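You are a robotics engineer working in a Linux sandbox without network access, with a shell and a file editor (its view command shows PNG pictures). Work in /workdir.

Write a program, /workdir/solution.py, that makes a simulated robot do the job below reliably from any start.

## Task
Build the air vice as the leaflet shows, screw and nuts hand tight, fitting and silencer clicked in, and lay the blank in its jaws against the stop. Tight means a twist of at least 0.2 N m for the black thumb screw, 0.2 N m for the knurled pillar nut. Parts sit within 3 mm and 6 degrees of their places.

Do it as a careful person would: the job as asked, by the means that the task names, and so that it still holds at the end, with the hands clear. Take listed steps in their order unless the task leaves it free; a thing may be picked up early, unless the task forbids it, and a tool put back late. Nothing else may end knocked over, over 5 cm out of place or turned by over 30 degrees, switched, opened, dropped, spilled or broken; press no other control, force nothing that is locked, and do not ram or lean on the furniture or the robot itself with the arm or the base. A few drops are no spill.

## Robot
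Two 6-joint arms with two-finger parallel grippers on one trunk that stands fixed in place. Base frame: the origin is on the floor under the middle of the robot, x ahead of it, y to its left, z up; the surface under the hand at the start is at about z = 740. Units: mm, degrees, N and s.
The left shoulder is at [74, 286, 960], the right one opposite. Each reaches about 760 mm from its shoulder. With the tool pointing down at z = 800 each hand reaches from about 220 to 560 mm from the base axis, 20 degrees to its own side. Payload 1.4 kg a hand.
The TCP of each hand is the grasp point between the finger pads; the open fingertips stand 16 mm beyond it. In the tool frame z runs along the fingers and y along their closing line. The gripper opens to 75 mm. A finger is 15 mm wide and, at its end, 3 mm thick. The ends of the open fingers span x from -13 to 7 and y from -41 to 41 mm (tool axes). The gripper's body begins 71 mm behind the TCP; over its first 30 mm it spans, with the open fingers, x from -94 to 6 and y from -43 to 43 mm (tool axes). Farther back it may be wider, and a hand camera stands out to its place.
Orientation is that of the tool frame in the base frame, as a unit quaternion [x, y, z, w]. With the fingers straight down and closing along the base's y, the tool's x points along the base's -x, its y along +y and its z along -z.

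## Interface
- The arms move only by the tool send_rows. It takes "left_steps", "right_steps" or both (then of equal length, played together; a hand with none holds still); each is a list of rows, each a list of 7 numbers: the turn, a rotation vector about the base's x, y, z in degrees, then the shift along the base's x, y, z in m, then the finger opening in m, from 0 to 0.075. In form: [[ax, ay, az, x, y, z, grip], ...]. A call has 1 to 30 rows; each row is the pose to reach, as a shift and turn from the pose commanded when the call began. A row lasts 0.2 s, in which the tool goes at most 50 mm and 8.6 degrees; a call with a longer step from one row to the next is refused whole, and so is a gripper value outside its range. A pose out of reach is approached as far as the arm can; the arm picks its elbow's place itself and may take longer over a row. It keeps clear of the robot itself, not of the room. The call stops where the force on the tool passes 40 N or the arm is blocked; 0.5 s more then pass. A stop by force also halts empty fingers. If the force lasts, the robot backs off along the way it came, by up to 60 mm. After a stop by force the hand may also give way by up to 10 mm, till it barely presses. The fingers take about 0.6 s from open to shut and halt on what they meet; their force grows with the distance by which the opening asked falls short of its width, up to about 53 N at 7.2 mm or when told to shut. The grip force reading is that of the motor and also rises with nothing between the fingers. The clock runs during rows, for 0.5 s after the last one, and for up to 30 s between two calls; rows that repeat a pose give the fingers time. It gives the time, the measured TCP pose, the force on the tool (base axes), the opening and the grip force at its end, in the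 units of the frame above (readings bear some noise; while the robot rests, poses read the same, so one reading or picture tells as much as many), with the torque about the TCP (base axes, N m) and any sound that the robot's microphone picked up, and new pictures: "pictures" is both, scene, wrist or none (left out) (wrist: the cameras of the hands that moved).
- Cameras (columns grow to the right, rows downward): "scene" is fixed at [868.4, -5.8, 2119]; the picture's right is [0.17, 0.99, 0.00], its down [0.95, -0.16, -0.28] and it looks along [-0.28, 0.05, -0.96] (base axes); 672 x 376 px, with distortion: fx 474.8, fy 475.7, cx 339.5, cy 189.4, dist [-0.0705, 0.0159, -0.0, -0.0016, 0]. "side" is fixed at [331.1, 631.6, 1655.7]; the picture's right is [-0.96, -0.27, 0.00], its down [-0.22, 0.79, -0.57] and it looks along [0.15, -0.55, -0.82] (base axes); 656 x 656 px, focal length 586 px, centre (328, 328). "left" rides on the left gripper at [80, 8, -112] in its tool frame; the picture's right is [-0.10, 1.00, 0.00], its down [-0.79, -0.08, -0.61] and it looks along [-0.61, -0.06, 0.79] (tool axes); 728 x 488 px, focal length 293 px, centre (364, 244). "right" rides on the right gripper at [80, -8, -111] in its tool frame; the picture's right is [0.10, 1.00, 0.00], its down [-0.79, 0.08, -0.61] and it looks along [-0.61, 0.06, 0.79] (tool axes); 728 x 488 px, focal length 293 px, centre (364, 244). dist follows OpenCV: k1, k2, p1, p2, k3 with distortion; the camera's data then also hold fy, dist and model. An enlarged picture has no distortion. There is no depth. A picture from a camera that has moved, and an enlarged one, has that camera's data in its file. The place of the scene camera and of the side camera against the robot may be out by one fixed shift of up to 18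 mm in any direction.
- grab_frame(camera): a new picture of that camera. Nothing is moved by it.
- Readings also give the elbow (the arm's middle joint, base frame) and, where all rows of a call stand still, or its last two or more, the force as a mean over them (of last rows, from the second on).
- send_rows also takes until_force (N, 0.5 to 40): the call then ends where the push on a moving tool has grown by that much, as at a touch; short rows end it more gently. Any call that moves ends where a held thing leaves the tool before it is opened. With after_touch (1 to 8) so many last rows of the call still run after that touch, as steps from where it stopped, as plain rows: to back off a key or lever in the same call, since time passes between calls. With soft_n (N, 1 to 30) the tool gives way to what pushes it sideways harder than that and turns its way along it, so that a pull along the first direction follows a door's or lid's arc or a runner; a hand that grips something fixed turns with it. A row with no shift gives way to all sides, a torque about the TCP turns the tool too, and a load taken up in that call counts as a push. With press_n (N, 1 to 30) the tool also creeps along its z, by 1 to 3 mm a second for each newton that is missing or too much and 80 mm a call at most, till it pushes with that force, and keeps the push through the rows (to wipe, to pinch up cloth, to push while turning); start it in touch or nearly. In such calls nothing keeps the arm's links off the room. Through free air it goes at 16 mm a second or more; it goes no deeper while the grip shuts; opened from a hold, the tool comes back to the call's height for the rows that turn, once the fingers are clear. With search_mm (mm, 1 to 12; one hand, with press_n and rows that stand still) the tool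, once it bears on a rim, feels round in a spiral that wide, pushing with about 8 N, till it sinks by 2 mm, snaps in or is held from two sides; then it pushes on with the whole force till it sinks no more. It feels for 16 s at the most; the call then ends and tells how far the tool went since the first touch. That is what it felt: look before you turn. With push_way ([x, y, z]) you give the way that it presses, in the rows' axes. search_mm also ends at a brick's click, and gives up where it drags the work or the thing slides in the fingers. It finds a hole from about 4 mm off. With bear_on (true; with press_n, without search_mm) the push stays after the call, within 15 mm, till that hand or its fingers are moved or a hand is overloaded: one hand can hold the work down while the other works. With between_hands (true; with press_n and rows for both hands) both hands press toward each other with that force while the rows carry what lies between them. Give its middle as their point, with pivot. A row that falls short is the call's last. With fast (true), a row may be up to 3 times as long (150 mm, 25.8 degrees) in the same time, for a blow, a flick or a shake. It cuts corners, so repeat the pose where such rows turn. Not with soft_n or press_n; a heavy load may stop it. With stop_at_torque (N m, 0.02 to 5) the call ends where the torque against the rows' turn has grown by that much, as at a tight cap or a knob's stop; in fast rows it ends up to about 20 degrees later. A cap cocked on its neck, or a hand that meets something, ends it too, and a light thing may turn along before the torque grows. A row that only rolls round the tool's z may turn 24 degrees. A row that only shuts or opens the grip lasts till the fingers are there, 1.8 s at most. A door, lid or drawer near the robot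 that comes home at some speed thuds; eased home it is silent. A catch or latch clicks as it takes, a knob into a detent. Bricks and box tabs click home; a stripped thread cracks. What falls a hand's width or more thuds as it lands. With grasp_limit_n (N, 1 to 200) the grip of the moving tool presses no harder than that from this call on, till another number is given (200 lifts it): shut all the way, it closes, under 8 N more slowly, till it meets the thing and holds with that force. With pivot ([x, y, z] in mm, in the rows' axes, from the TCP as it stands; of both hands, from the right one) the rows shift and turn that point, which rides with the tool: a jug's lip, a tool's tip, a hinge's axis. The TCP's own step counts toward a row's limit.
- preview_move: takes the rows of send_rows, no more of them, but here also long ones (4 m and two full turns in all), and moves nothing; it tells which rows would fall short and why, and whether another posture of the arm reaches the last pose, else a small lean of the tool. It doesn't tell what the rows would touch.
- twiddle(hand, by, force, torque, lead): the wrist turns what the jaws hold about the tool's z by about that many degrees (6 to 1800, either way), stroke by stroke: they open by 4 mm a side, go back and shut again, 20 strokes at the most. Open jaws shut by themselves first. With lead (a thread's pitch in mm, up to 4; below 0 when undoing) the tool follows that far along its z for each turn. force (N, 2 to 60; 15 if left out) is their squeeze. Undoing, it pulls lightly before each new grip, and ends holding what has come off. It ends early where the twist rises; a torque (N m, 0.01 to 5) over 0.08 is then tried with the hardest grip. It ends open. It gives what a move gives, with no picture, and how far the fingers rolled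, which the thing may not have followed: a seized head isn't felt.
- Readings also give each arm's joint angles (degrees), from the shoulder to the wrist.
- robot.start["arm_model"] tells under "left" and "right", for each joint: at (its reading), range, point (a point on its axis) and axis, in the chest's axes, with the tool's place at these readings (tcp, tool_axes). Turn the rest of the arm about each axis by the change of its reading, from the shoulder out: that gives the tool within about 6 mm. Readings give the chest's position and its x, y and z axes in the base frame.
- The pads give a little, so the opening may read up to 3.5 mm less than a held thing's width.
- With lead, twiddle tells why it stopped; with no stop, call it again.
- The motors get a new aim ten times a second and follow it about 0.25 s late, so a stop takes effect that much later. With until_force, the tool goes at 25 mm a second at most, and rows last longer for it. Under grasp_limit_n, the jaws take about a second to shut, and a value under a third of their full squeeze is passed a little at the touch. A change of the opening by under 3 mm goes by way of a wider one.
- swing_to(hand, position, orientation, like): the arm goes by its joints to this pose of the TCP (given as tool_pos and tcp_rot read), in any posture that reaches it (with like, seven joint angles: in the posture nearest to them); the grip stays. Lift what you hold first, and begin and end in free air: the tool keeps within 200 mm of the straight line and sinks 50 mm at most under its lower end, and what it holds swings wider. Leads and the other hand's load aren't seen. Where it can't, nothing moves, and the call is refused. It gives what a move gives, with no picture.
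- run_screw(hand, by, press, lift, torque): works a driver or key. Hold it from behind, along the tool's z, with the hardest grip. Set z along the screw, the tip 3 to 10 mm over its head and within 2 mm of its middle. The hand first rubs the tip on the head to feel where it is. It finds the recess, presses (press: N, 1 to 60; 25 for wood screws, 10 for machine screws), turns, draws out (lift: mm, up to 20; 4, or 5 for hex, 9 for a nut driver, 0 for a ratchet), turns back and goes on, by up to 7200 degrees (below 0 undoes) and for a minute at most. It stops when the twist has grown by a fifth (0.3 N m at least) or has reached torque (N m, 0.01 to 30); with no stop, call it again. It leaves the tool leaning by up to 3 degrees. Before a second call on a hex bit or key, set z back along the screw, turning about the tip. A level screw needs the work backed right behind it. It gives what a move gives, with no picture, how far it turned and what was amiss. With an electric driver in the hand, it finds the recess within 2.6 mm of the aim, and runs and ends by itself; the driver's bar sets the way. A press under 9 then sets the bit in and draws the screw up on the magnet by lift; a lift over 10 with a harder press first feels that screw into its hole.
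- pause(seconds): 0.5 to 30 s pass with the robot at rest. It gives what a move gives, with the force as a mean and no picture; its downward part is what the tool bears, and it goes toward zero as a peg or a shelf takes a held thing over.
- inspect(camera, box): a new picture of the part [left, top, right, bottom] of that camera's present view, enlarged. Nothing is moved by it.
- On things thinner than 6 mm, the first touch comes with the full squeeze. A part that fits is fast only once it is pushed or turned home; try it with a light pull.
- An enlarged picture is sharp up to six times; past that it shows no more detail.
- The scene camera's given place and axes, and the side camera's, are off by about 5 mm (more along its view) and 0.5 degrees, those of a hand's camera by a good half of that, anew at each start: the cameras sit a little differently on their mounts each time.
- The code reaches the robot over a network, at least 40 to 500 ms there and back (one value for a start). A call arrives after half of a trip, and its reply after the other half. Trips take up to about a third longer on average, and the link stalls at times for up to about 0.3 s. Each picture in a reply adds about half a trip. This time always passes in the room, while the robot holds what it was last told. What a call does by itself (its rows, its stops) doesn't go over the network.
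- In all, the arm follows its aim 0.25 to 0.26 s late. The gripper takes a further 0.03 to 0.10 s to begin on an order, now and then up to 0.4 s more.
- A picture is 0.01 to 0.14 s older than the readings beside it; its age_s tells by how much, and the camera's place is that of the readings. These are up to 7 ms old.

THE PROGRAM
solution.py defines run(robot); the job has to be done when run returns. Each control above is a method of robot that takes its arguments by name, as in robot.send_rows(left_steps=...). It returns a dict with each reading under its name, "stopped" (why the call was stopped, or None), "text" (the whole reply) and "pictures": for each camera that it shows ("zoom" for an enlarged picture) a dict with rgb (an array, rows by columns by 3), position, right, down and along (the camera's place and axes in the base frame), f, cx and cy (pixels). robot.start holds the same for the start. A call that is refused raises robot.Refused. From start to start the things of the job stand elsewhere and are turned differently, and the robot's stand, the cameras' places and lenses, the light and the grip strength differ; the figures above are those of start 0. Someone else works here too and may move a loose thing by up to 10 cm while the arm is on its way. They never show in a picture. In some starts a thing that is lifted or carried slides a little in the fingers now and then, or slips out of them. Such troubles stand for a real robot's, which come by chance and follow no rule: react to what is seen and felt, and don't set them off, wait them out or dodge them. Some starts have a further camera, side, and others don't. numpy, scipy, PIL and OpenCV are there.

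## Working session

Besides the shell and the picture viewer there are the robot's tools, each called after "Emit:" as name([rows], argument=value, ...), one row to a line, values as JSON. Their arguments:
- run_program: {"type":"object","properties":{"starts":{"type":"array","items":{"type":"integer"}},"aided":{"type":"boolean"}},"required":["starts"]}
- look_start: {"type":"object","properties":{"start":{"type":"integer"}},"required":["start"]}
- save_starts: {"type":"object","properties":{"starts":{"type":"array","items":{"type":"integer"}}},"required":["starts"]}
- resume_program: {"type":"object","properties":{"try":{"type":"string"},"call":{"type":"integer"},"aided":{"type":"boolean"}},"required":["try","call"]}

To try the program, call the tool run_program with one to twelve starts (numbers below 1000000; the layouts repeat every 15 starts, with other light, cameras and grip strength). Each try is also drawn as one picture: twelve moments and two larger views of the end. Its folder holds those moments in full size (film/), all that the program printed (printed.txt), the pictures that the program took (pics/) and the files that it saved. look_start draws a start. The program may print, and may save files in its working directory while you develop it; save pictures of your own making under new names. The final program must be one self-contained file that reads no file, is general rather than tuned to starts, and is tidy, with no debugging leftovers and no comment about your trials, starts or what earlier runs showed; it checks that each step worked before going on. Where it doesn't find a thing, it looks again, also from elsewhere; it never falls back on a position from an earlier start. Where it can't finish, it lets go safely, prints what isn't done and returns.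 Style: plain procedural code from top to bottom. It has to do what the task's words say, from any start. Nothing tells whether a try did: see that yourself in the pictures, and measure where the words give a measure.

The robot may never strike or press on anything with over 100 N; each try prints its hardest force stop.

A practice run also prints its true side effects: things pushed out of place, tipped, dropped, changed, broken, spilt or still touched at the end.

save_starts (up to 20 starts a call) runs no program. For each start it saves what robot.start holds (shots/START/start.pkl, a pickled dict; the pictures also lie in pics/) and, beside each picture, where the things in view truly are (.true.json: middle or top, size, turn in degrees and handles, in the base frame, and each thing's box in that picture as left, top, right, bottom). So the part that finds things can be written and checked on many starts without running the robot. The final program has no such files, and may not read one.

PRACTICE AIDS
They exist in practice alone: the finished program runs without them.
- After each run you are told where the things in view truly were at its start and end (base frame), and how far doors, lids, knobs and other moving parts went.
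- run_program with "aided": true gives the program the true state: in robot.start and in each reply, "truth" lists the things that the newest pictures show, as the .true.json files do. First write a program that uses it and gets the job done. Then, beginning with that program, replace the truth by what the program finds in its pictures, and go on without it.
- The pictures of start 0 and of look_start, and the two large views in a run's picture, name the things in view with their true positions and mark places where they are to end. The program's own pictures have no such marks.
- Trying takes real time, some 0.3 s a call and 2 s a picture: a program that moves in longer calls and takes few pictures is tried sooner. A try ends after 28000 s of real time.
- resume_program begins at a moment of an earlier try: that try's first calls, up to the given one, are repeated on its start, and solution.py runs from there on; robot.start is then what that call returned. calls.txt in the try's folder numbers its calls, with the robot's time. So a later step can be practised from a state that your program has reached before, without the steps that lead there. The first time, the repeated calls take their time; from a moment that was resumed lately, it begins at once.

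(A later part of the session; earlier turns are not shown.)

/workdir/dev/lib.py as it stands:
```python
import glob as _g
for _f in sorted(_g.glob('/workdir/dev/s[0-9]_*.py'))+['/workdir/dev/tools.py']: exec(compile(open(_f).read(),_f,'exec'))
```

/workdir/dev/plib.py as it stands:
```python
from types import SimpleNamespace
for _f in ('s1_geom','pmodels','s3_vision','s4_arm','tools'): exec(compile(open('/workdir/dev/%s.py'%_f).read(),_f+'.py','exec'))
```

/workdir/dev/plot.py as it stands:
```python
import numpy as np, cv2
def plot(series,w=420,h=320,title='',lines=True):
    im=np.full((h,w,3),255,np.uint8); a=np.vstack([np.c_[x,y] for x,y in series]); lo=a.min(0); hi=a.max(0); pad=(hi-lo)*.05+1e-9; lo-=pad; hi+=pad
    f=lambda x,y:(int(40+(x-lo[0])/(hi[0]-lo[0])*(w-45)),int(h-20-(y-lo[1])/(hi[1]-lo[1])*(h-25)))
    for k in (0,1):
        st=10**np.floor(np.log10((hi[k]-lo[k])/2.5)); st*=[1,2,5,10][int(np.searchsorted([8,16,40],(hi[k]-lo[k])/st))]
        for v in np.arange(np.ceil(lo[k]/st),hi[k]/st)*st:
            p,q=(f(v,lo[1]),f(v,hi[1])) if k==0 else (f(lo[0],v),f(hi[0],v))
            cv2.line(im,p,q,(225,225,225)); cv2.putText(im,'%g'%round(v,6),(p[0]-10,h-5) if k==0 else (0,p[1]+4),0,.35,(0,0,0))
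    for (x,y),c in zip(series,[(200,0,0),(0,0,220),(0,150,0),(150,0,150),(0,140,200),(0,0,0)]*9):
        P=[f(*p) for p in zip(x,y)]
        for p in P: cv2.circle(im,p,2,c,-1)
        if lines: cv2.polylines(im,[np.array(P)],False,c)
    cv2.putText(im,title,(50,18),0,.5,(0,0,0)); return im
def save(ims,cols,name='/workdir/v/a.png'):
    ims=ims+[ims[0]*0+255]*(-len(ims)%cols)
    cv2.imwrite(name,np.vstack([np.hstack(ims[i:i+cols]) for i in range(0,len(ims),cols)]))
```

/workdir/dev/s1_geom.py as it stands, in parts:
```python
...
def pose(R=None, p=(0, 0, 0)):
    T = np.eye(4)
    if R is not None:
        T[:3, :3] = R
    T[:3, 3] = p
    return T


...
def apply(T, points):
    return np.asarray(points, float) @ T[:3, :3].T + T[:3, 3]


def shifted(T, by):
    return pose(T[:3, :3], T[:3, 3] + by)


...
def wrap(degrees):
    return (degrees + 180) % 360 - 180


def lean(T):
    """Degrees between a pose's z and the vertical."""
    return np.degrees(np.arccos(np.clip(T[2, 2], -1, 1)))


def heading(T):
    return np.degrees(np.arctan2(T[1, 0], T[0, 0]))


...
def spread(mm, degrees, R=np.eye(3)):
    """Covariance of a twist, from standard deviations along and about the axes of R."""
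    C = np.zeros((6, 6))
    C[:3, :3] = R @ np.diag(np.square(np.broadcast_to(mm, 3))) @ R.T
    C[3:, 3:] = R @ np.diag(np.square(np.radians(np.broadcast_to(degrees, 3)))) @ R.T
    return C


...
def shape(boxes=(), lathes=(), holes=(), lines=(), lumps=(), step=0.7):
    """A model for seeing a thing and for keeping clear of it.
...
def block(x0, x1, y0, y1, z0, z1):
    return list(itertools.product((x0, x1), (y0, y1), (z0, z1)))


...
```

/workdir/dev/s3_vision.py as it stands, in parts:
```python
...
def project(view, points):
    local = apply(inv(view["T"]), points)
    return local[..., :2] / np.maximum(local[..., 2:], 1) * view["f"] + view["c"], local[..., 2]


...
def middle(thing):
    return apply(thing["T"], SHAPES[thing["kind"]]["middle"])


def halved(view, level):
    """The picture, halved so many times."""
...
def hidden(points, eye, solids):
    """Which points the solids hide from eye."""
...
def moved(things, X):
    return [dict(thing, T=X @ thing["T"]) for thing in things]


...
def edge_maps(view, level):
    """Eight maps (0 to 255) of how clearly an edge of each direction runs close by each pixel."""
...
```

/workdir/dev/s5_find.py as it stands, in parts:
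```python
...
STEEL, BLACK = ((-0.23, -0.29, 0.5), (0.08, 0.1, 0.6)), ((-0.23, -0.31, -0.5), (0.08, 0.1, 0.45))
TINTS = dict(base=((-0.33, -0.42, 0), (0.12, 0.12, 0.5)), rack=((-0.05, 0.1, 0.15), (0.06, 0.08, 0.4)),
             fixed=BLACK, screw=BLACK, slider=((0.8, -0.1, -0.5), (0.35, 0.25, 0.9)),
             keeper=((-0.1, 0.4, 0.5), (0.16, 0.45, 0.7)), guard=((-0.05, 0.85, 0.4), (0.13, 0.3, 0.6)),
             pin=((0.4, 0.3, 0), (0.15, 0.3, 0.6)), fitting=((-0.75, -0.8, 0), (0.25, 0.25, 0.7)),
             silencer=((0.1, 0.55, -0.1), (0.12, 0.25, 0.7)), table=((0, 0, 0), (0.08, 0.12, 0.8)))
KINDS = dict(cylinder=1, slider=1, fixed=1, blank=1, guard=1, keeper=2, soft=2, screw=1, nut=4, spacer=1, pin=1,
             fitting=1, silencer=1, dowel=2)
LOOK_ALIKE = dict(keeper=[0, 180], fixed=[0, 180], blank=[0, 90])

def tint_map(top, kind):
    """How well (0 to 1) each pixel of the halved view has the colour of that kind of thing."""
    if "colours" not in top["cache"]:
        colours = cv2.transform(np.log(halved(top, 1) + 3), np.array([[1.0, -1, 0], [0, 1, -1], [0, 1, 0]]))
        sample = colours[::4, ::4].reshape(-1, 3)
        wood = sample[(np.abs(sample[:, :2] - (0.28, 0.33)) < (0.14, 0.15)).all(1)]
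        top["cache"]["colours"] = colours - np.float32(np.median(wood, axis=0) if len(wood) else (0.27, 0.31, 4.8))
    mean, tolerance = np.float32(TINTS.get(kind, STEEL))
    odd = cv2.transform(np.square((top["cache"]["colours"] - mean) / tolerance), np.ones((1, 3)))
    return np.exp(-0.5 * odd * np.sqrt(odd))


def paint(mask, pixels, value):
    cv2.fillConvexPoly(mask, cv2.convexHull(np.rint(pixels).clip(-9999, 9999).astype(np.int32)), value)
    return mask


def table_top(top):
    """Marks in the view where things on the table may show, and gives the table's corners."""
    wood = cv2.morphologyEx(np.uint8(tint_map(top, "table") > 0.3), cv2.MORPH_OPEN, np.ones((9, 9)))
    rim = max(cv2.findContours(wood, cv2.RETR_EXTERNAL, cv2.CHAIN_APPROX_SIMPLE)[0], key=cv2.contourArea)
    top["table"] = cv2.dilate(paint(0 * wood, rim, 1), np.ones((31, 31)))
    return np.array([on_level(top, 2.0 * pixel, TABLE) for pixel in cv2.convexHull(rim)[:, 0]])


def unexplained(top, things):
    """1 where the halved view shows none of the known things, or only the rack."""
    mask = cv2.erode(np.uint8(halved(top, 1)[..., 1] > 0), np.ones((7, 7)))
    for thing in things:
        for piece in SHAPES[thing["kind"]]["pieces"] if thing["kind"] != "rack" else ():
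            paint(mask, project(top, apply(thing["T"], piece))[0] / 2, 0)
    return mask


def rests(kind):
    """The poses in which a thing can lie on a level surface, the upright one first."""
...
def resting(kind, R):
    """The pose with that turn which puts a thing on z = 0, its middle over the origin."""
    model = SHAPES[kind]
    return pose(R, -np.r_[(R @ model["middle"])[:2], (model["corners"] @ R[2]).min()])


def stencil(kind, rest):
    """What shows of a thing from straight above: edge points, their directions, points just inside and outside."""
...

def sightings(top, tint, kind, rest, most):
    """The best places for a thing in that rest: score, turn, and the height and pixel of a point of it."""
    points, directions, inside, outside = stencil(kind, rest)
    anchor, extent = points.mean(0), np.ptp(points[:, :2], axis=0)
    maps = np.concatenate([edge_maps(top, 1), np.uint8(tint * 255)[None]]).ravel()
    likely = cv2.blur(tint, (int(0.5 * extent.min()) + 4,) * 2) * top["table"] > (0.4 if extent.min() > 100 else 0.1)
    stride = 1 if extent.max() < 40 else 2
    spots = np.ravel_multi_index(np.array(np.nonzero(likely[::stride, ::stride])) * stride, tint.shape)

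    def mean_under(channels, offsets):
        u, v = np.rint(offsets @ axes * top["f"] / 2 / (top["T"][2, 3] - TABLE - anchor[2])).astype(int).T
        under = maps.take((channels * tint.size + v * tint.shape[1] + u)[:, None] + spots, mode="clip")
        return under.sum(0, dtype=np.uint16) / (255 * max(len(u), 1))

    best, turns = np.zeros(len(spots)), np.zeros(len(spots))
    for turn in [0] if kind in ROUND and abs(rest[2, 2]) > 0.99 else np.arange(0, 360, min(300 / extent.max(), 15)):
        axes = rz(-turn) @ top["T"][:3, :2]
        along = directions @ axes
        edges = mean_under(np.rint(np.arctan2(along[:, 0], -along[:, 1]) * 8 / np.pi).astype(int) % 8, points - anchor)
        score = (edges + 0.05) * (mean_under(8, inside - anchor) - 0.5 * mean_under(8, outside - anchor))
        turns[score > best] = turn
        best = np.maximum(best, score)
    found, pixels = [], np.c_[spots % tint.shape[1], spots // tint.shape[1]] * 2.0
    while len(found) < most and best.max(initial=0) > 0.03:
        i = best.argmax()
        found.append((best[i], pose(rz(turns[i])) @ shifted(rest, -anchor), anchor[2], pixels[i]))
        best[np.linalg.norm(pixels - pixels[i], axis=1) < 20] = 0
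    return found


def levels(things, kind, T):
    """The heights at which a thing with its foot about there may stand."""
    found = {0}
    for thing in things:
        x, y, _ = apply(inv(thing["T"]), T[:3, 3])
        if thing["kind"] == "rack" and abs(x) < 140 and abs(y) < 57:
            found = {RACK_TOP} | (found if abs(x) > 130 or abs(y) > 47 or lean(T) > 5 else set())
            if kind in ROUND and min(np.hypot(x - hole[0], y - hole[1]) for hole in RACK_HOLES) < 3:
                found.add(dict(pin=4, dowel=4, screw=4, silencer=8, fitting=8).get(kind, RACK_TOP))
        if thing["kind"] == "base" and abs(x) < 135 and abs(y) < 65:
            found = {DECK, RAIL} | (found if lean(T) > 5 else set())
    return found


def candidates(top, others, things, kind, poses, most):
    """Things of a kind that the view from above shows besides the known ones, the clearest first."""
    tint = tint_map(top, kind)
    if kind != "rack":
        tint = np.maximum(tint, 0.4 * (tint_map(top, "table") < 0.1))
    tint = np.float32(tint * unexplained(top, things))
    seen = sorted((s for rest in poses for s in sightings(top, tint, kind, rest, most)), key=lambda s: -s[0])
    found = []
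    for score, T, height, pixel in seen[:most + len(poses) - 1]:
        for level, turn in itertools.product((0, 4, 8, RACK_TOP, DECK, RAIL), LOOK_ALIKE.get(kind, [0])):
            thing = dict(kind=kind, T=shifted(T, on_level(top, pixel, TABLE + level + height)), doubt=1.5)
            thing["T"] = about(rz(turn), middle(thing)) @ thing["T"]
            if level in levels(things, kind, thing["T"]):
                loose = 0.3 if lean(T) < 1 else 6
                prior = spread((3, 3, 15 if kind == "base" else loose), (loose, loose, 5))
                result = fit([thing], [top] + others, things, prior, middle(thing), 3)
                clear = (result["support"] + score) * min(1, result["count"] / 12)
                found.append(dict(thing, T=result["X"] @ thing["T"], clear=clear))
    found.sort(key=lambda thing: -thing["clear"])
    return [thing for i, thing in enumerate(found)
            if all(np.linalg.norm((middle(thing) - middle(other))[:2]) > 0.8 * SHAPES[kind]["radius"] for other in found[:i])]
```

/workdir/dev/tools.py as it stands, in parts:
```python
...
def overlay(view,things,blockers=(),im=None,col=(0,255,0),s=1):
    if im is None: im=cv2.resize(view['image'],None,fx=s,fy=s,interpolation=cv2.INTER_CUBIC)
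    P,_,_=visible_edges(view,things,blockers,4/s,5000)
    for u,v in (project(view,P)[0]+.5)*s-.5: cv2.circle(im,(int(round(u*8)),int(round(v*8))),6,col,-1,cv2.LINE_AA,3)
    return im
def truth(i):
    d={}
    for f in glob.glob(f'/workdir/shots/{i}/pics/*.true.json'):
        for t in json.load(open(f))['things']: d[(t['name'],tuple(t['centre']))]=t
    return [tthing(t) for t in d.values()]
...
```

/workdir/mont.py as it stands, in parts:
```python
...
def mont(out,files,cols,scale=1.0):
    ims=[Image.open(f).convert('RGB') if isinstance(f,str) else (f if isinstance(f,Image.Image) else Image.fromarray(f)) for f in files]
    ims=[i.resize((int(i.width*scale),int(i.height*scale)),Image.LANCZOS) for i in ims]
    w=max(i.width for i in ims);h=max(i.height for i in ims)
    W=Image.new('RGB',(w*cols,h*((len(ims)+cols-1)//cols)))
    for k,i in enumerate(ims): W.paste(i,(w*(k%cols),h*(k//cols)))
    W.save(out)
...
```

View /workdir/v/m.png

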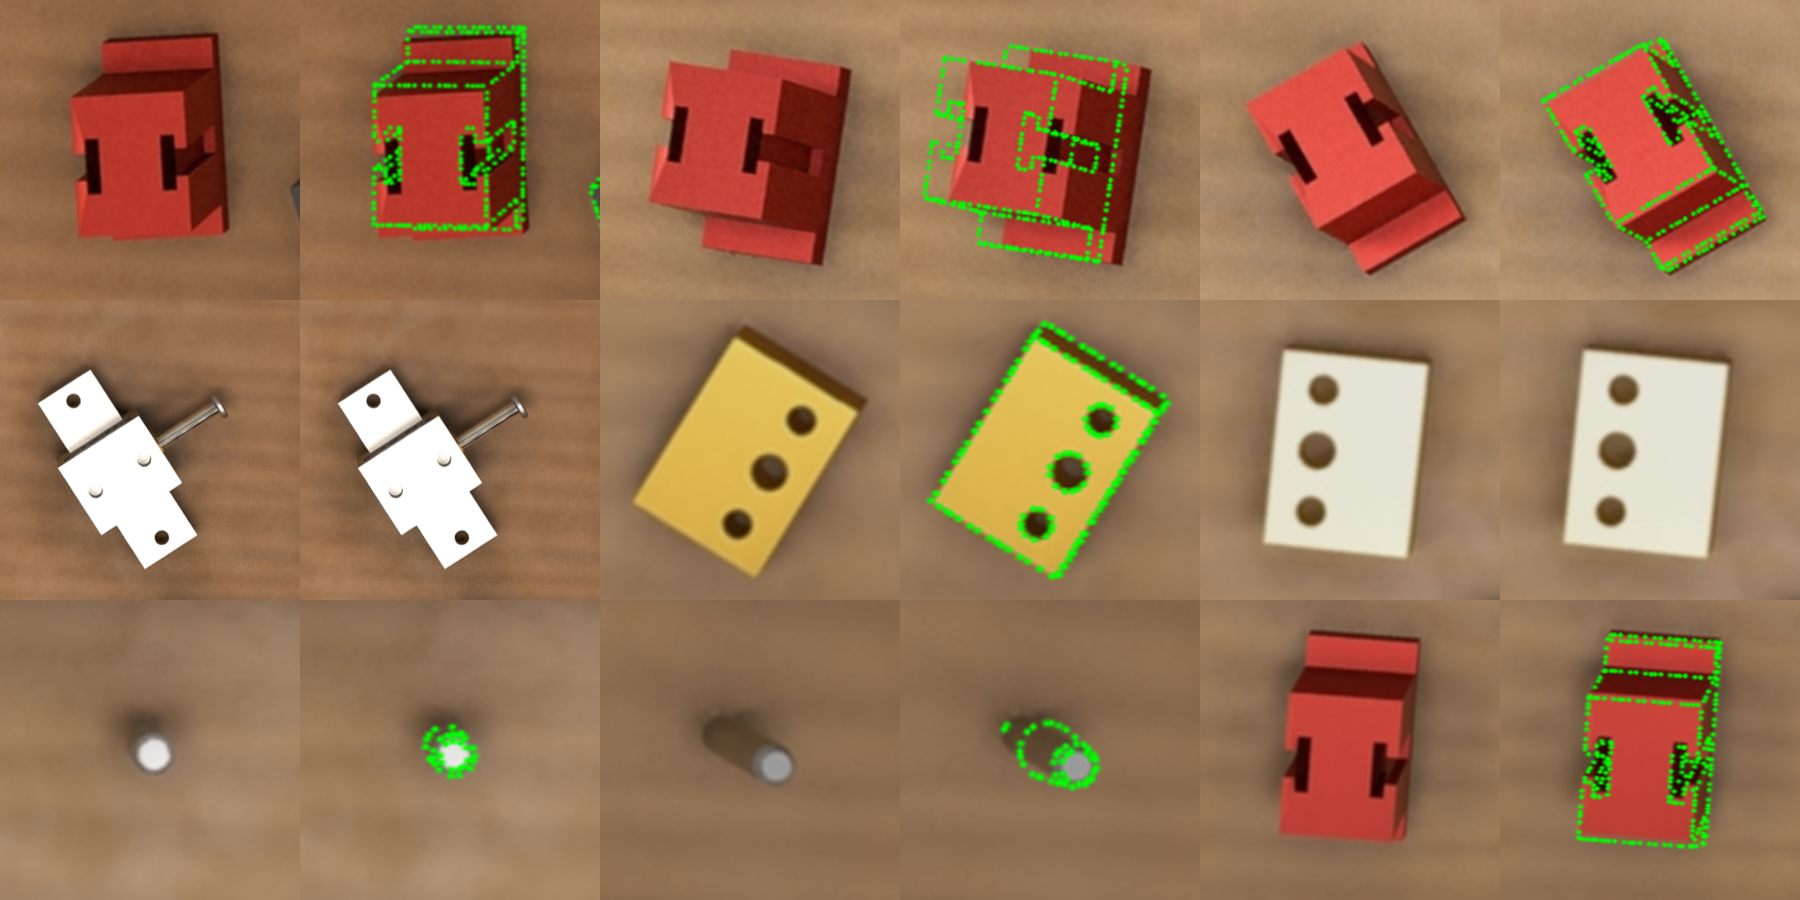

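```bash
cd /workdir/dev && python - <<'E'
s=open('s5_find.py').read()
a=s.index('def sightings'); b=s.index('def levels')
s=s[:a]+'''def sightings(top, tint, kind, rest, most):
    """The best places for a thing in that rest: score, pose about a point of it, that point's height and pixel."""
    points, directions, inside, outside = stencil(kind, rest)
    anchor, extent = points.mean(0), np.ptp(points[:, :2], axis=0)
    offsets, depth = np.vstack([points, inside, outside]) - anchor, top["T"][2, 3] - TABLE - anchor[2]
    maps = np.concatenate([edge_maps(top, 1), np.uint8(tint * 255)[None]]).ravel()
    likely = cv2.blur(tint, (int(0.5 * extent.min()) + 4,) * 2) * top["table"]
    stride = 1 if extent.max() < 40 else 2
    pixels = np.argwhere(likely[::stride, ::stride] > (0.6 * likely.max() if extent.max() > 200 else 0.1))[:, ::-1] * stride
    parallax = np.rint(offsets[:, 2, None, None] / depth * (pixels - top["c"] / 2)).astype(np.int32)
    spots = (pixels + parallax) @ [1, tint.shape[1]]
    best, turns = np.zeros(len(pixels)), np.zeros(len(pixels))
    for turn in [0] if kind in ROUND and abs(rest[2, 2]) > 0.99 else np.arange(0, 360, min(300 / extent.max(), 15)):
        axes = rz(-turn) @ top["T"][:3, :2]
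        along, channels = directions @ axes, np.full(len(offsets), 8)
        channels[:len(along)] = np.rint(np.arctan2(along[:, 0], -along[:, 1]) * 8 / np.pi) % 8
        at = np.rint(offsets @ axes * top["f"] / 2 / depth).astype(int) @ [1, tint.shape[1]] + channels * tint.size
        under = np.split(maps.take(at[:, None] + spots, mode="clip"), [len(points), len(points) + len(inside)])
        edges, within, beyond = (rows.sum(0, dtype=np.uint16) / (255 * max(len(rows), 1)) for rows in under)
        score = (edges + 0.05) * (within - 0.5 * beyond)
        turns[score > best] = turn
        best = np.maximum(best, score)
    found = []
    while len(found) < most and best.max(initial=0) > 0.03:
        i = best.argmax()
        found.append((best[i], pose(rz(turns[i])) @ shifted(rest, -anchor), anchor[2], 2.0 * pixels[i]))
        best[np.linalg.norm(pixels - pixels[i], axis=1) < max(10, 0.25 * extent.min())] = 0
    return found


'''+s[b:]
s=s.replace('''0.4 * (tint_map(top, "table") < 0.1))''','''(tint_map(top, "table") < 0.1) * np.where(halved(top, 1)[..., 1] > 215, 0.7, 0.4))''')
s=s.replace('''    found.sort(key=lambda thing: -thing["clear"])
    return [thing for i, thing in enumerate(found)
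            if all(np.linalg.norm((middle(thing) - middle(other))[:2]) > 0.8 * SHAPES[kind]["radius"] for other in found[:i])]
''','''    return found


def inside(points, thing, grown=0.0):
    """Which points lie within the thing."""
    planes = SHAPES[thing["kind"]]["planes"]
    return (planes[..., :3] @ apply(inv(thing["T"]), points).T + planes[..., 3:] < grown).all(1).any(0)


def overlap(eye, one, other):
    """Whether two things that were seen from eye can only be two readings of the same thing."""
    def covered(a, b):
        points = apply(a["T"], SHAPES[a["kind"]]["corners"]) * 0.6 + 0.4 * middle(a)
        return hidden(eye + 1.2 * (points - eye), eye, [b]).mean() + 2 * inside(points, b).mean()
    return max(covered(one, other), covered(other, one)) > 0.45


def find(top, others, things, wanted, upright_only, least):
    """Adds to things the clearest sightings of the wanted kinds, up to their numbers."""
    found = [thing for kind, number in wanted.items() if len(of_kind(things, kind)) < number
             for thing in candidates(top, others, things, kind, rests(kind)[:1 if upright_only else None], number + 2)]
    before = len(things)
    for thing in sorted(found, key=lambda thing: -thing["clear"]):
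        if (thing["clear"] > least and len(of_kind(things, thing["kind"])) < wanted[thing["kind"]]
                and not any(overlap(top["T"][:3, 3], thing, other) for other in things[before:])):
            things.append(thing)


def of_kind(things, kind):
    return [thing for thing in things if thing["kind"] == kind]
''').replace("known ones, the clearest first","known ones")
open('s5_find.py','w').write(s)
E
cat > f1.py <<'E'
from lib import *
import time
TOPS=pickle.load(open('TOPS.pkl','rb')); W={}
for i in map(int,sys.argv[1:]):
    top=TOPS[i]; things=[]; t0=time.time(); TR=moved(truth(i),top['X']); out=[]; tb=table_top(top)
    find(top,[],things,dict(base=1),True,.6); c=things
    f=fit(c[:1],[top],[],spread(20,(.01,.01,1)),middle(c[0]),4); c[0]['T']=f['X']@c[0]['T']; dz=TABLE-c[0]['T'][2,3]
    top['T'][2,3]+=dz; c[0]['T'][2,3]+=dz; TR=moved(TR,pose(p=(0,0,dz)))
    find(top,[],things,dict(leaflet=1,rack=1),True,.5)
    r=of_kind(things,'rack')
    if r: 
        m=paint(np.zeros(top['table'].shape,np.uint8),project(top,apply(r[0]['T'],block(-130,130,-20,15,16,16)))[0]/2,1); out.append(str(np.percentile(top['cache']['colours'][m>0],[15,85],axis=0).T.ravel()))
    find(top,[],things,{k:n for k,n in KINDS.items() if k not in ROUND},True,.95)
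    find(top,[],things,{k:n for k,n in KINDS.items() if k in ROUND},True,1.1)
    n=len(things)
    find(top,[],things,KINDS,False,.7)
    out.append(' '.join('%s %.2f'%(t['kind'],t['clear'])+('(%.0f)'%lean(t['T']) if j>=n else '') for j,t in enumerate(things) if t['clear']<1.2 or j>=n))
    out.append('missing '+str([k for k,n in KINDS.items() if len(of_kind(things,k))<n]))
    for t in TR:
        kind=t['kind']; c=of_kind(things,kind)
        if c:
            b=min(c,key=lambda x:np.linalg.norm(middle(x)-middle(t))); e=np.linalg.norm((middle(b)-middle(t))[:2]); ye=wrap(heading(b['T'])-heading(t['T']))
            if kind in('slider','guard','blank'): ye=wrap(2*ye)/2
            if e>5 or (kind not in ROUND and abs(ye)>3): out.append(kind+' ERR %.0f %.0f'%(e,ye))
    print(i,round(time.time()-t0),'s;','; '.join(out)); top['cache'].clear()
    cv2.imwrite(f'../v/s{i}.png',overlay(top,things)[...,::-1]); pickle.dump((things,tb),open(f'W{i}.pkl','wb'))
E
export OMP_NUM_THREADS=1; (python f1.py 0 1 2 3 4 5 > a.txt & python f1.py 6 7 8 9 10 11 > b.txt; wait); cat a.txt b.txt
```

```text
0 21 s; [-0.07 -0.   -0.07  0.05  0.08  0.31]; rack 0.93 soft 1.20 silencer 1.20(175) spacer 1.13(91); missing []
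1 15 s; [-0.03  0.01  0.01  0.06  0.01  0.22]; rack 0.96 soft 1.18; missing []
2 22 s; [-0.04  0.01 -0.01  0.08 -0.04  0.27]; rack 0.62 soft 1.18 silencer 1.21(176); missing []; pin ERR 5 90; nut ERR 7 -4
3 18 s; [-0.09 -0.01 -0.1   0.05  0.11  0.33]; rack 0.92 dowel 1.19; missing []; screw ERR 6 -4
4 13 s; [-0.05 -0.01 -0.04  0.04 -0.03  0.26]; base 0.84 rack 0.63 soft 1.13 dowel 1.04(180); missing []
5 12 s; [-0.03 -0.01 -0.02  0.04  0.08  0.23]; rack 0.88 pin 1.19; missing []
6 14 s; [-0.05 -0.02 -0.03  0.04  0.08  0.26]; rack 0.80 soft 1.19 dowel 1.19; missing []
7 15 s; pin 1.16 fitting 1.12; missing []; nut ERR 5 89
8 11 s; [-0.05 -0.02 -0.04  0.04  0.11  0.31]; rack 0.73 dowel 1.18; missing ['nut']; nut ERR 59 75
9 15 s; [-0.06 -0.02 -0.02  0.05  0.09  0.28]; rack 0.87; missing []; screw ERR 5 36
10 12 s; [-0.05 -0.01  0.    0.05  0.08  0.27]; rack 0.95; missing []
11 19 s; [-0.04  0.01  0.02  0.09  0.04  0.25]; rack 0.60 soft 1.20 soft 1.15 pin 1.19 nut 1.17 silencer 1.16 fitting 1.14(176) dowel 1.04(93); missing []; dowel ERR 217 -59
```

```bash
cd /workdir/dev && cat > f3.py <<'E'
from lib import *
TOPS=pickle.load(open('TOPS.pkl','rb')); ims=[]
for a in sys.argv[1:]:
    i,k=a.split(':'); i=int(i); top=TOPS[i]; things,_=pickle.load(open(f'W{i}.pkl','rb'))
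    P=middle(of_kind(things,k)[-1]) if k.isalpha() else np.array(eval(k))
    u,v=project(top,P)[0]; r=50
    for I,s in ((top['image'],1),(overlay(top,things,s=2),2)): ims.append(cv2.resize(cv2.getRectSubPix(np.ascontiguousarray(I),(2*r*s,2*r*s),(u*s,v*s)),(300,300),interpolation=cv2.INTER_CUBIC))
mont('../v/m.png',ims,6,1)
E
python -c "
from lib import *
for i in (8,11):
  for t in truth(i):
    if t['tilt']>5 or t['kind']=='dowel': print(i,t['kind'],middle(t),t['tilt'])
"; python f3.py 0:silencer 0:spacer 2:silencer 11:fitting 11:dowel 11:nut 11:silencer 4:dowel 7:fitting
```

```text
8 dowel [425. 197. 755.] 0
8 dowel [385.  93. 755.] 0
8 nut [467.  -5. 767.] 48
11 dowel [ 512. -262.  755.] 0
11 dowel [ 460. -470.  755.] 0
11 nut [ 267. -201.  758.] 180
```

View /workdir/v/m.png

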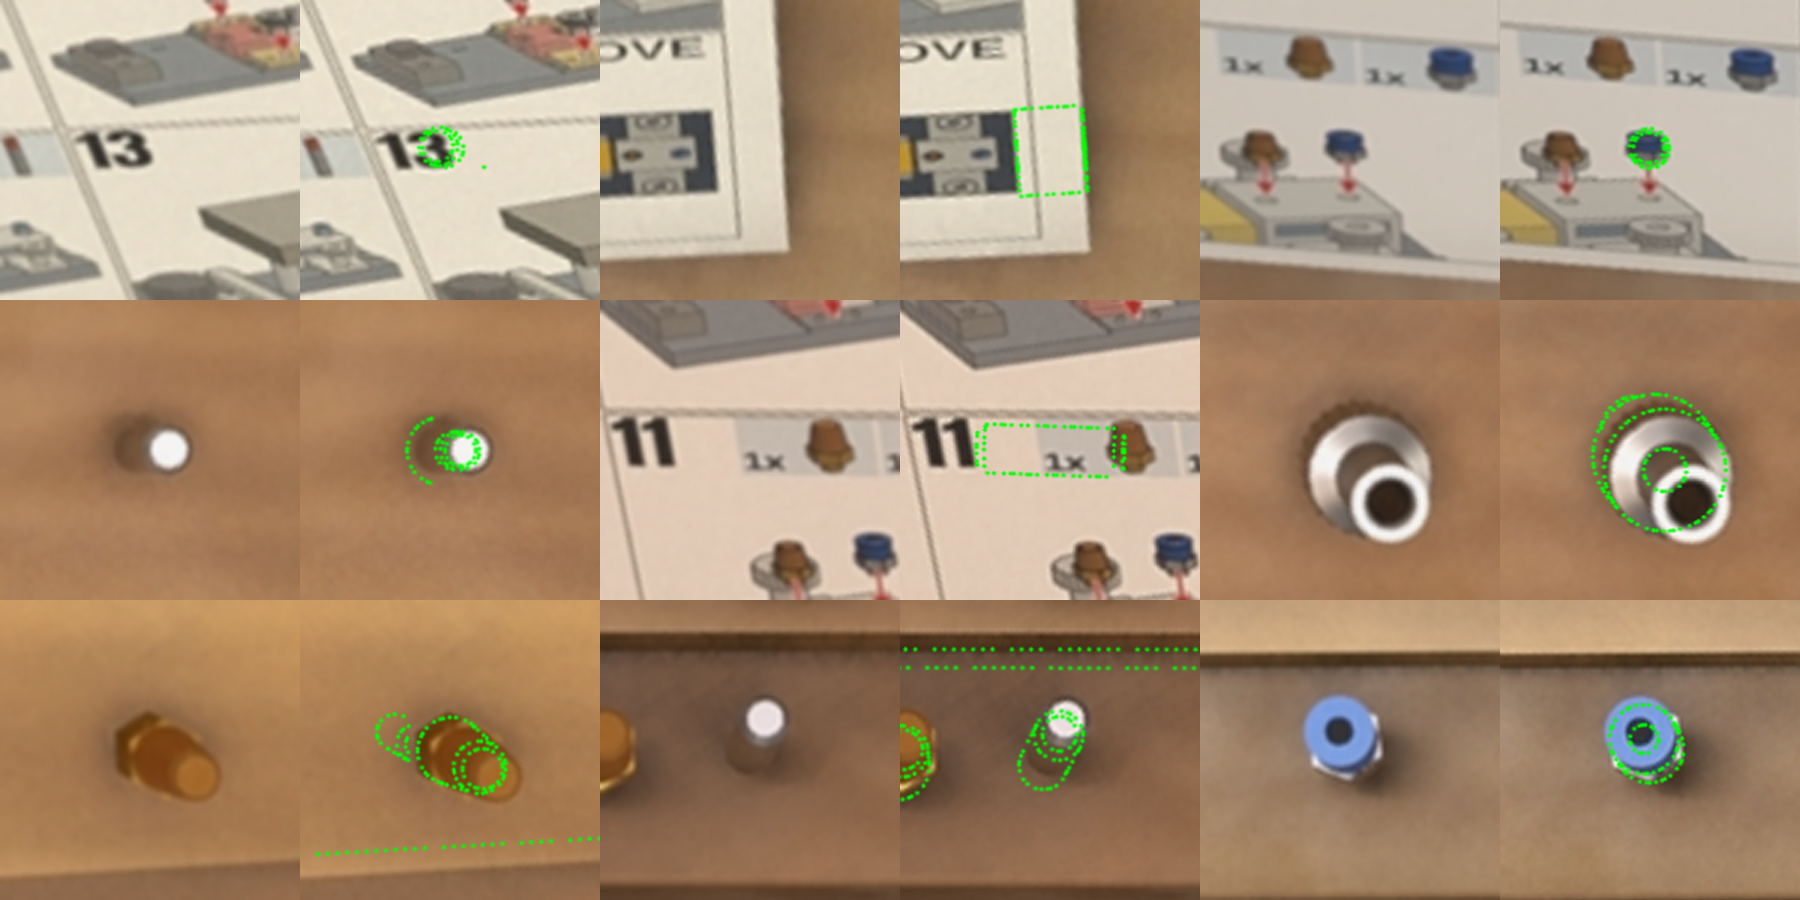

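```bash
cd /workdir/dev && python - <<'E'
s=open('s5_find.py').read()
s=s.replace("(0.6 * likely.max() if extent.max() > 200 else 0.1)","(0.22 if extent.max() > 100 else 0.1)")
s=s.replace("rack=((-0.05, 0.1, 0.15), (0.06, 0.08, 0.4))","rack=((-0.03, 0.01, 0.22), (0.08, 0.12, 0.14))")
s=s.replace('''        top["cache"]["colours"] = colours - np.float32(np.median(wood, axis=0) if len(wood) else (0.27, 0.31, 4.8))
''','''        colours -= np.float32(np.median(wood, axis=0) if len(wood) else (0.27, 0.31, 4.8))
        sample = colours[::8, ::8]
        wood = np.float32((np.abs(sample) < (0.1, 0.15, 0.8)).all(2))
        light = cv2.GaussianBlur(sample[..., 2] * wood, (0, 0), 14) / (cv2.GaussianBlur(wood, (0, 0), 14) + 1e-3)
        colours[..., 2] -= cv2.resize(light, colours.shape[1::-1])
        top["cache"]["colours"] = colours
''')
s=s.replace("rests(kind)[:1 if upright_only else None]","[T for i, T in enumerate(rests(kind)) if i == 0 or lying or kind == 'nut' and lean(T) > 170]").replace("upright_only","lying")
s=s.replace('''min(1, result["count"] / 12)
''','''min(1, result["count"] / 12) - 0.1 * (lean(T) > 1)
''')
open('s5_find.py','w').write(s)
s=open('f1.py').read()
s=s.replace("True,","0,").replace("False,","1,").replace("(things,tb)","(things,tb,top['T'])").replace("    if r: \n","    if 0: \n").replace("KINDS.items() if len(","dict(KINDS,rack=1,leaflet=1).items() if len(")
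open('f1.py','w').write(s)
s=open('f3.py').read()
s=s.replace("things,_=","things,_,top['T']=")
open('f3.py','w').write(s)
E
export OMP_NUM_THREADS=1; (python f1.py 0 1 2 3 4 5 > a.txt & python f1.py 6 7 8 9 10 11 > b.txt; wait); cat a.txt b.txt; python f3.py 0:silencer 0:nut 2:silencer 11:fitting 11:nut "8:(467,-5,767)"
```

```text
0 27 s; rack 1.04 soft 1.19 silencer 1.10(175) spacer 1.03(91); missing []
1 21 s; rack 0.77 soft 1.18; missing []
2 32 s; rack 0.76 soft 1.18 silencer 1.11(176); missing []; pin ERR 5 90
3 24 s; rack 0.98 dowel 1.19; missing []; screw ERR 6 -4
4 20 s; rack 1.17 soft 1.13 dowel 0.97(0); missing []
5 20 s; rack 1.05 pin 1.20; missing []
6 22 s; rack 0.95 soft 1.19 dowel 1.19; missing []
7 21 s; rack 1.03 pin 1.13 fitting 1.12; missing []
8 20 s; rack 1.00 dowel 1.18; missing ['nut']; nut ERR 59 75
9 25 s; rack 0.97; missing []; screw ERR 5 36
10 17 s; rack 1.03; missing []
11 31 s; rack 1.10 soft 1.19 soft 1.15 nut 1.19 silencer 1.16 fitting 1.04(176) dowel 0.94(93); missing []; dowel ERR 217 -59
```

```bash
cd /workdir/dev && python -c "
from lib import *
for i in range(12):
  th,tb,_=pickle.load(open(f'W{i}.pkl','rb'))
  print(i,[(t['kind'],t['T'][:3,3].round(),round(heading(t['T'])),round(t['clear'],2)) for t in th if t['kind'] in('leaflet','rack','base')],tb.min(0).round(),tb.max(0).round())
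"
```

```text
0 [('base', array([531., 166., 740.]), -91, np.float64(1.47)), ('leaflet', array([ 548., -483.,  740.]), -91, np.float64(1.37)), ('rack', array([ 427., -138.,  741.]), 89, np.float64(1.04))] [ 319. -494.  740.] [900. 750. 740.]
1 [('base', array([573.,  44., 740.]), -90, np.float64(1.49)), ('leaflet', array([801., 118., 740.]), 7, np.float64(1.49)), ('rack', array([ 477., -276.,  740.]), 92, np.float64(0.77))] [ 370. -608.  740.] [900. 701. 740.]
2 [('base', array([397., -94., 740.]), -90, np.float64(1.41)), ('leaflet', array([ 198., -470.,  740.]), 180, np.float64(1.25)), ('rack', array([ 297., -399.,  740.]), 90, np.float64(0.76))] [ 192. -749.  740.] [898. 560. 740.]
3 [('base', array([531., 151., 740.]), -90, np.float64(1.43)), ('leaflet', array([724., 201., 741.]), 14, np.float64(1.5)), ('rack', array([ 440., -154.,  740.]), 91, np.float64(0.98))] [ 332. -501.  740.] [900. 750. 740.]
4 [('base', array([569., 101., 740.]), -90, np.float64(1.39)), ('leaflet', array([805., 120., 740.]), 0, np.float64(1.57)), ('rack', array([ 468., -204.,  741.]), -90, np.float64(1.17))] [ 366. -554.  740.] [900. 750. 740.]
5 [('base', array([541.,  67., 740.]), -90, np.float64(1.48)), ('leaflet', array([789.,  11., 741.]), 9, np.float64(1.49)), ('rack', array([ 438., -237.,  740.]), 90, np.float64(1.05))] [ 337. -591.  740.] [900. 732. 740.]
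6 [('base', array([539., 156., 740.]), -90, np.float64(1.5)), ('leaflet', array([729., 248., 741.]), -4, np.float64(1.54)), ('rack', array([ 438., -149.,  740.]), 90, np.float64(0.95))] [ 338. -500.  740.] [900. 750. 740.]
7 [('base', array([526., 113., 740.]), -90, np.float64(1.4)), ('leaflet', array([740.,  56., 740.]), -1, np.float64(1.54)), ('rack', array([ 428., -193.,  740.]), 90, np.float64(1.03))] [ 320. -537.  740.] [900. 750. 740.]
8 [('base', array([525., 148., 740.]), -90, np.float64(1.5)), ('leaflet', array([788.,  38., 742.]), 6, np.float64(1.59)), ('rack', array([ 426., -158.,  740.]), 90, np.float64(1.0))] [ 325. -508.  740.] [900. 750. 740.]
9 [('base', array([539., 144., 740.]), -90, np.float64(1.55)), ('leaflet', array([802., 241., 740.]), 0, np.float64(1.57)), ('rack', array([ 455., -170.,  740.]), 90, np.float64(0.97))] [ 336. -512.  740.] [900. 750. 740.]
10 [('base', array([583., 218., 740.]), -90, np.float64(1.48)), ('leaflet', array([831., 131., 743.]), -1, np.float64(1.54)), ('rack', array([484., -88., 740.]), 90, np.float64(1.03))] [ 378. -434.  740.] [900. 750. 740.]
11 [('base', array([392., -98., 740.]), -90, np.float64(1.29)), ('leaflet', array([ 857., -149.,  740.]), 179, np.float64(1.4)), ('rack', array([ 293., -388.,  740.]), -87, np.float64(1.1))] [ 190. -749.  740.] [898. 558. 740.]
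```

```bash
cd /workdir/dev && python - <<'E'
s=open('s5_find.py').read()
s=s.replace("LOOK_ALIKE = dict(","LOOK_ALIKE = dict(base=[0, 180], rack=[0, 180], ")
s=s.replace("""    for turn in [0] if kind in ROUND and abs(rest[2, 2]) > 0.99 else np.arange(0, 360, min(300 / extent.max(), 15)):
""","""    span = 45 if kind == "leaflet" else 0.1 if kind in ROUND and abs(rest[2, 2]) > 0.99 else 180
    for turn in np.arange(-span, span, np.clip(300 / extent.max(), 1.4, 15)):
""").replace("kind == 'nut'",'kind == "nut"')
open('s5_find.py','w').write(s)
E
export OMP_NUM_THREADS=1; (python f1.py 0 1 2 3 4 5 > a.txt & python f1.py 6 7 8 9 10 11 > b.txt; wait); cat a.txt b.txt; python f3.py 0:silencer 0:nut 0:spacer 2:silencer 11:fitting 11:nut 11:dowel "8:(467,-5,767)" 4:dowel
```

```text
0 23 s; rack 1.15 silencer 0.95(99) spacer 0.95(111); missing []
1 13 s; rack 0.99; missing []
2 18 s; rack 1.13 soft 1.17 silencer 1.14; missing []
3 21 s; rack 1.12 dowel 1.20; missing []; screw ERR 6 -4
4 22 s; rack 1.17 soft 1.12 dowel 0.97(0); missing []
5 21 s; pin 1.19; missing []
6 17 s; rack 1.09 soft 1.19 dowel 1.19; missing []
7 16 s; rack 1.11 fitting 1.12; missing []
8 14 s; rack 1.17 dowel 1.18; missing ['nut']; nut ERR 59 75
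9 15 s; rack 1.05; missing []
10 17 s; rack 1.15; missing []
11 23 s; rack 1.09 soft 1.17 soft 1.15 silencer 1.16 fitting 1.04(176) dowel 0.76(168); missing []; dowel ERR 217 -59
```

View /workdir/v/m.png

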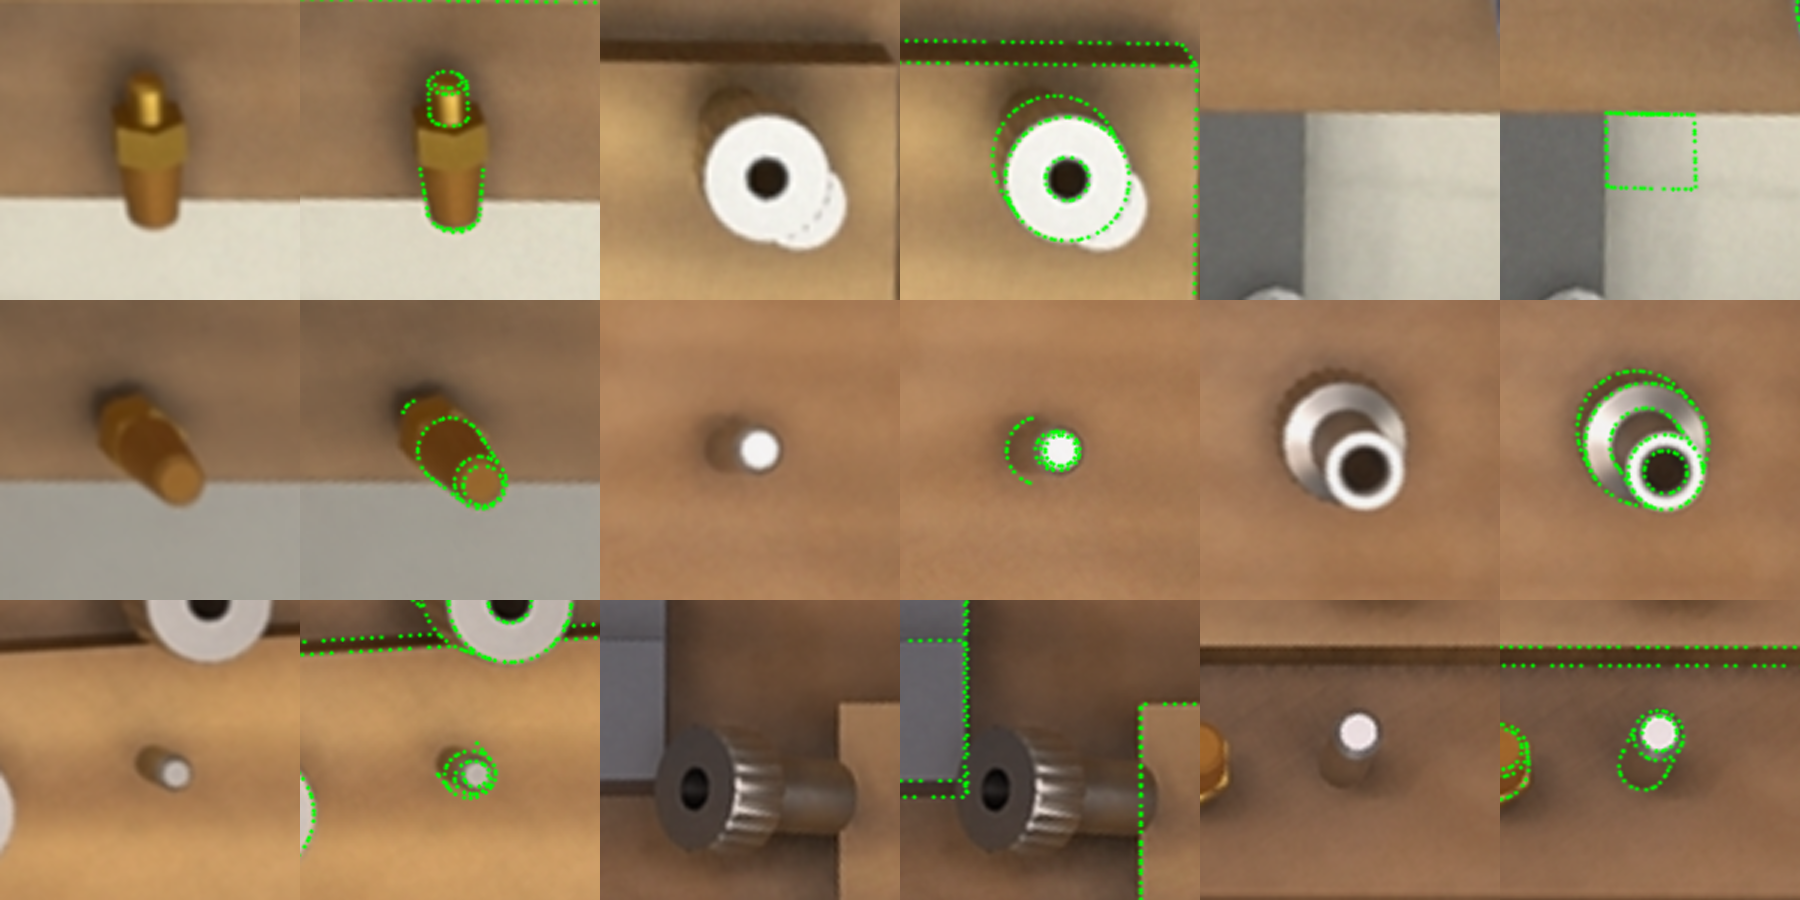

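```bash
cd /workdir/dev && python - <<'E'
s=open('s5_find.py').read()
s=s.replace('''    if kind != "rack":
        tint = np.maximum''','''    if kind not in ("rack", "slider", "fitting", "silencer"):
        tint = np.maximum''')
s=s.replace('''        for piece in SHAPES[thing["kind"]]["pieces"] if thing["kind"] != "rack" else ():
''','''        for piece in SHAPES[thing["kind"]]["pieces"][thing["kind"] == "rack":]:
''').replace("or only the rack","or only the rack's board")
s=s.replace('''    found = [thing for kind, number in wanted.items() if len(of_kind(things, kind)) < number
             for thing in candidates(top, others, things, kind, [T for i, T in enumerate(rests(kind)) if i == 0 or lying or kind == "nut" and lean(T) > 170], number + 2)]
''','''    found = []
    for kind, number in wanted.items():
        poses = [T for i, T in enumerate(rests(kind)) if i == 0 or lying or kind == "nut" and lean(T) > 170]
        poses += [resting(kind, ry(angle)) for angle in (25, 45, 65, 135) if lying and kind in ROUND]
        if len(of_kind(things, kind)) < number:
            found += candidates(top, others, things, kind, poses, number + 2)
''')
s=s.replace("fitting=((-0.75, -0.8, 0), (0.25, 0.25, 0.7))","fitting=((-0.8, -0.85, -0.2), (0.35, 0.35, 1.1))")
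open('s5_find.py','w').write(s)
s=open('f1.py').read()
s=s.replace("KINDS,1,.7","dict(KINDS,spacer=0),1,.7")
open('f1.py','w').write(s)
E
export OMP_NUM_THREADS=1; (python f1.py 0 2 4 7 > a.txt & python f1.py 8 11 3 > b.txt; wait); cat a.txt b.txt; python f3.py 11:fitting 8:nut "8:(467,-5,767)"
```

```text
0 17 s; rack 1.15 silencer 0.93(101); missing ['spacer']
2 18 s; rack 1.13 soft 1.17 silencer 1.11; missing []
4 21 s; rack 1.17 soft 1.12 dowel 0.97(0); missing []
7 19 s; rack 1.11 fitting 1.17; missing []
8 20 s; rack 1.17 dowel 1.18; missing ['nut']; nut ERR 59 75
11 22 s; rack 1.09 soft 1.17 soft 1.15 silencer 1.12 dowel 1.01(0) fitting 0.91(22); missing []
3 18 s; rack 1.12 dowel 1.20; missing []; screw ERR 6 -4
```

View /workdir/v/m.png

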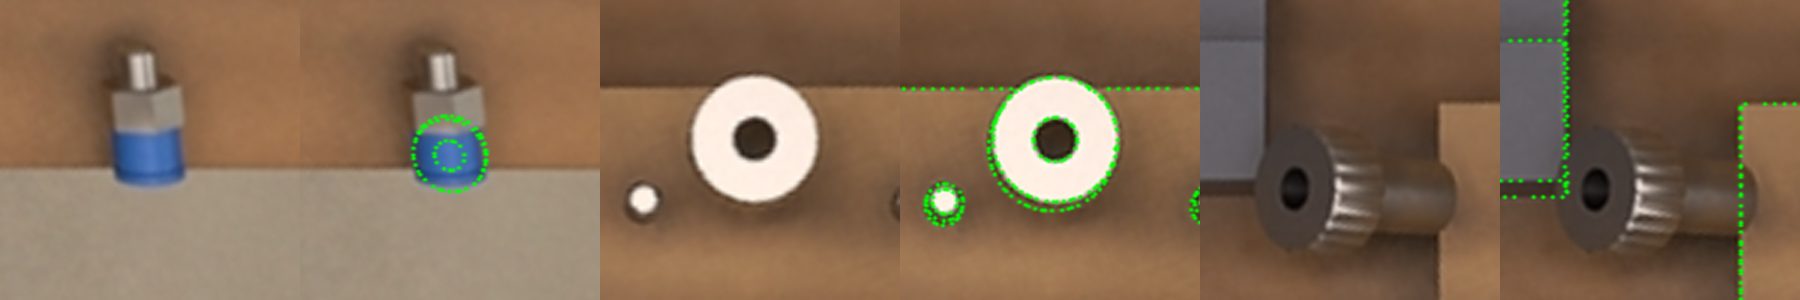

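```bash
cd /workdir/dev
cat b3.py; cat g3.py | head -40; cat ../runs/007_start0/printed.txt | head; ls ../runs/007_start0; sed -n 1,8p ../runs/007_start0/calls.txt
```

```text
from plib import *
from scipy.optimize import least_squares
OBS=pickle.load(open('B2.pkl','rb'))
def gravity(a):
    s=np.sin(np.radians([a[1],a[1]+a[2]-CROOK,a[1]+a[2]+a[3]]))
    return s
for st in OBS:
  for h in ('left','right'):
    arm=SimpleNamespace(shoulder=np.array([60,300 if h=='left' else -300,960.]))
    O=[o for o in OBS[st] if o['h']==h and o['tag']=='dither']
    for o in O: o['q']=joint_angles(arm,tool(o['r'],h))[0]; o['TB']=inv(o['T'])@tool(o['r'],h)@o['M']
    B0=O[0]['T']
    def res(x,mode,O=O):
        B=twist_pose(x[:6]*[1,1,1,.01745,.01745,.01745],B0[:3,3])@B0; out=[]
        for o in O:
            a=o['q']+x[6:12]; s=gravity(o['q'])
            if mode>0: a=a+np.r_[0,x[12]*(s[0]+.6*s[1]+.2*s[2]),x[13]*(s[1]+.3*s[2]),x[14]*s[2],0,0]
            if mode>1: a=a+x[21:27]*(o['q']-O[0]['q'])/100
            T=tool_pose(arm,a)[0]@twist_pose(x[15:21]*[1,1,1,.01745,.01745,.01745],np.zeros(3))
            out.append(pose_twist(B@o['TB']@inv(T),T[:3,3])*[1,1,1,57.3*3,57.3*3,57.3*3])
        return np.r_[np.ravel(out),x[:6]/100,x[6:15]/10,x[15:21],x[21:]/10]
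    for mode in (0,1,2):
        x=least_squares(res,np.zeros(27),args=(mode,)).x; e=res(x,mode)[:-27].reshape(-1,6)/[1,1,1,3,3,3]
        print(st,h,mode,e.std(0),'off',x[6:12],'sag',x[12:15],'gain',x[21:] if mode>1 else '')
    x=least_squares(res,np.zeros(27),args=(0,)).x
    B=twist_pose(x[:6]*[1,1,1,.01745,.01745,.01745],B0[:3,3])@B0
    for o in OBS[st]:
        if o['h']==h:
            o['q']=joint_angles(arm,tool(o['r'],h))[0]; o['qt']=joint_angles(arm,B@inv(o['T'])@tool(o['r'],h)@o['M']@inv(twist_pose(x[15:21]*[1,1,1,.01745,.01745,.01745],np.zeros(3))))[0]-x[6:12]
    for tag in ('go','dither'):
        O=[o for o in OBS[st] if o['h']==h and o['tag']==tag]; e=np.array([o['q']-o['a'] for o in O]); e2=np.array([o['qt']-o['q'] for o in O]); e3=np.array([o['qt']-o['a'] for o in O]); print('  ',tag,'q-qc',e.mean(0),e.std(0),'qt-q',e2.std(0),'qt-qc',e3.std(0))
from plot import *
ims=[]
for st,h in ((2,'left'),(9,'right')):
    O=[o for o in OBS[st] if o['h']==h and o['tag']=='ramp']; a0=O[0]['a']
    for j in range(6): ims.append(plot([([o['a'][j]-a0[j] for o in O],[o[k][j]-a0[j] for o in O]) for k in ('q','qt')],330,280,f'{st}{h} J{j+1}'))
    O=[o for o in OBS[st] if o['h']==h and o['tag']=='creep']
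    for j in range(6): ims.append(plot([([o['r']['time_s']-O[0]['r']['time_s'] for o in O],[o[k][j]-a0[j] for o in O]) for k in ('q','qt','a')],330,280,f'creep J{j+1}'))
save(ims,6)
from plib import *
obs=[o for o in pickle.load(open('J.pkl','rb')) if rotvec(o['T'][:3,:3])[1]>.02]
for o in obs: o['prior']=spread(3,.3); o['mean']=np.eye(4)
for i in range(3): fit_dims('jaws',obs,['x2','zt','y'],5,5)
P=np.array([pose_twist(o['T'],np.zeros(3))*[1,1,1,57,57,57] for o in obs]); print(P.mean(0),P.std(0))
save_dims()
mont('../v/a.png',[overlay(o['views'][0],[dict(kind='jaws',T=o['T'])],s=3)[540:1200,330:1850] for o in obs[:2]],1,1)
D.pkl
calls.txt
film
film.png
pics
printed.txt
solution.py
1 2.4 s swing_to
2 4.6 s swing_to
3 5.0 s grab_frame
4 5.5 s inspect
5 6.1 s inspect
6 6.6 s inspect
7 7.1 s inspect
8 7.7 s inspect
```

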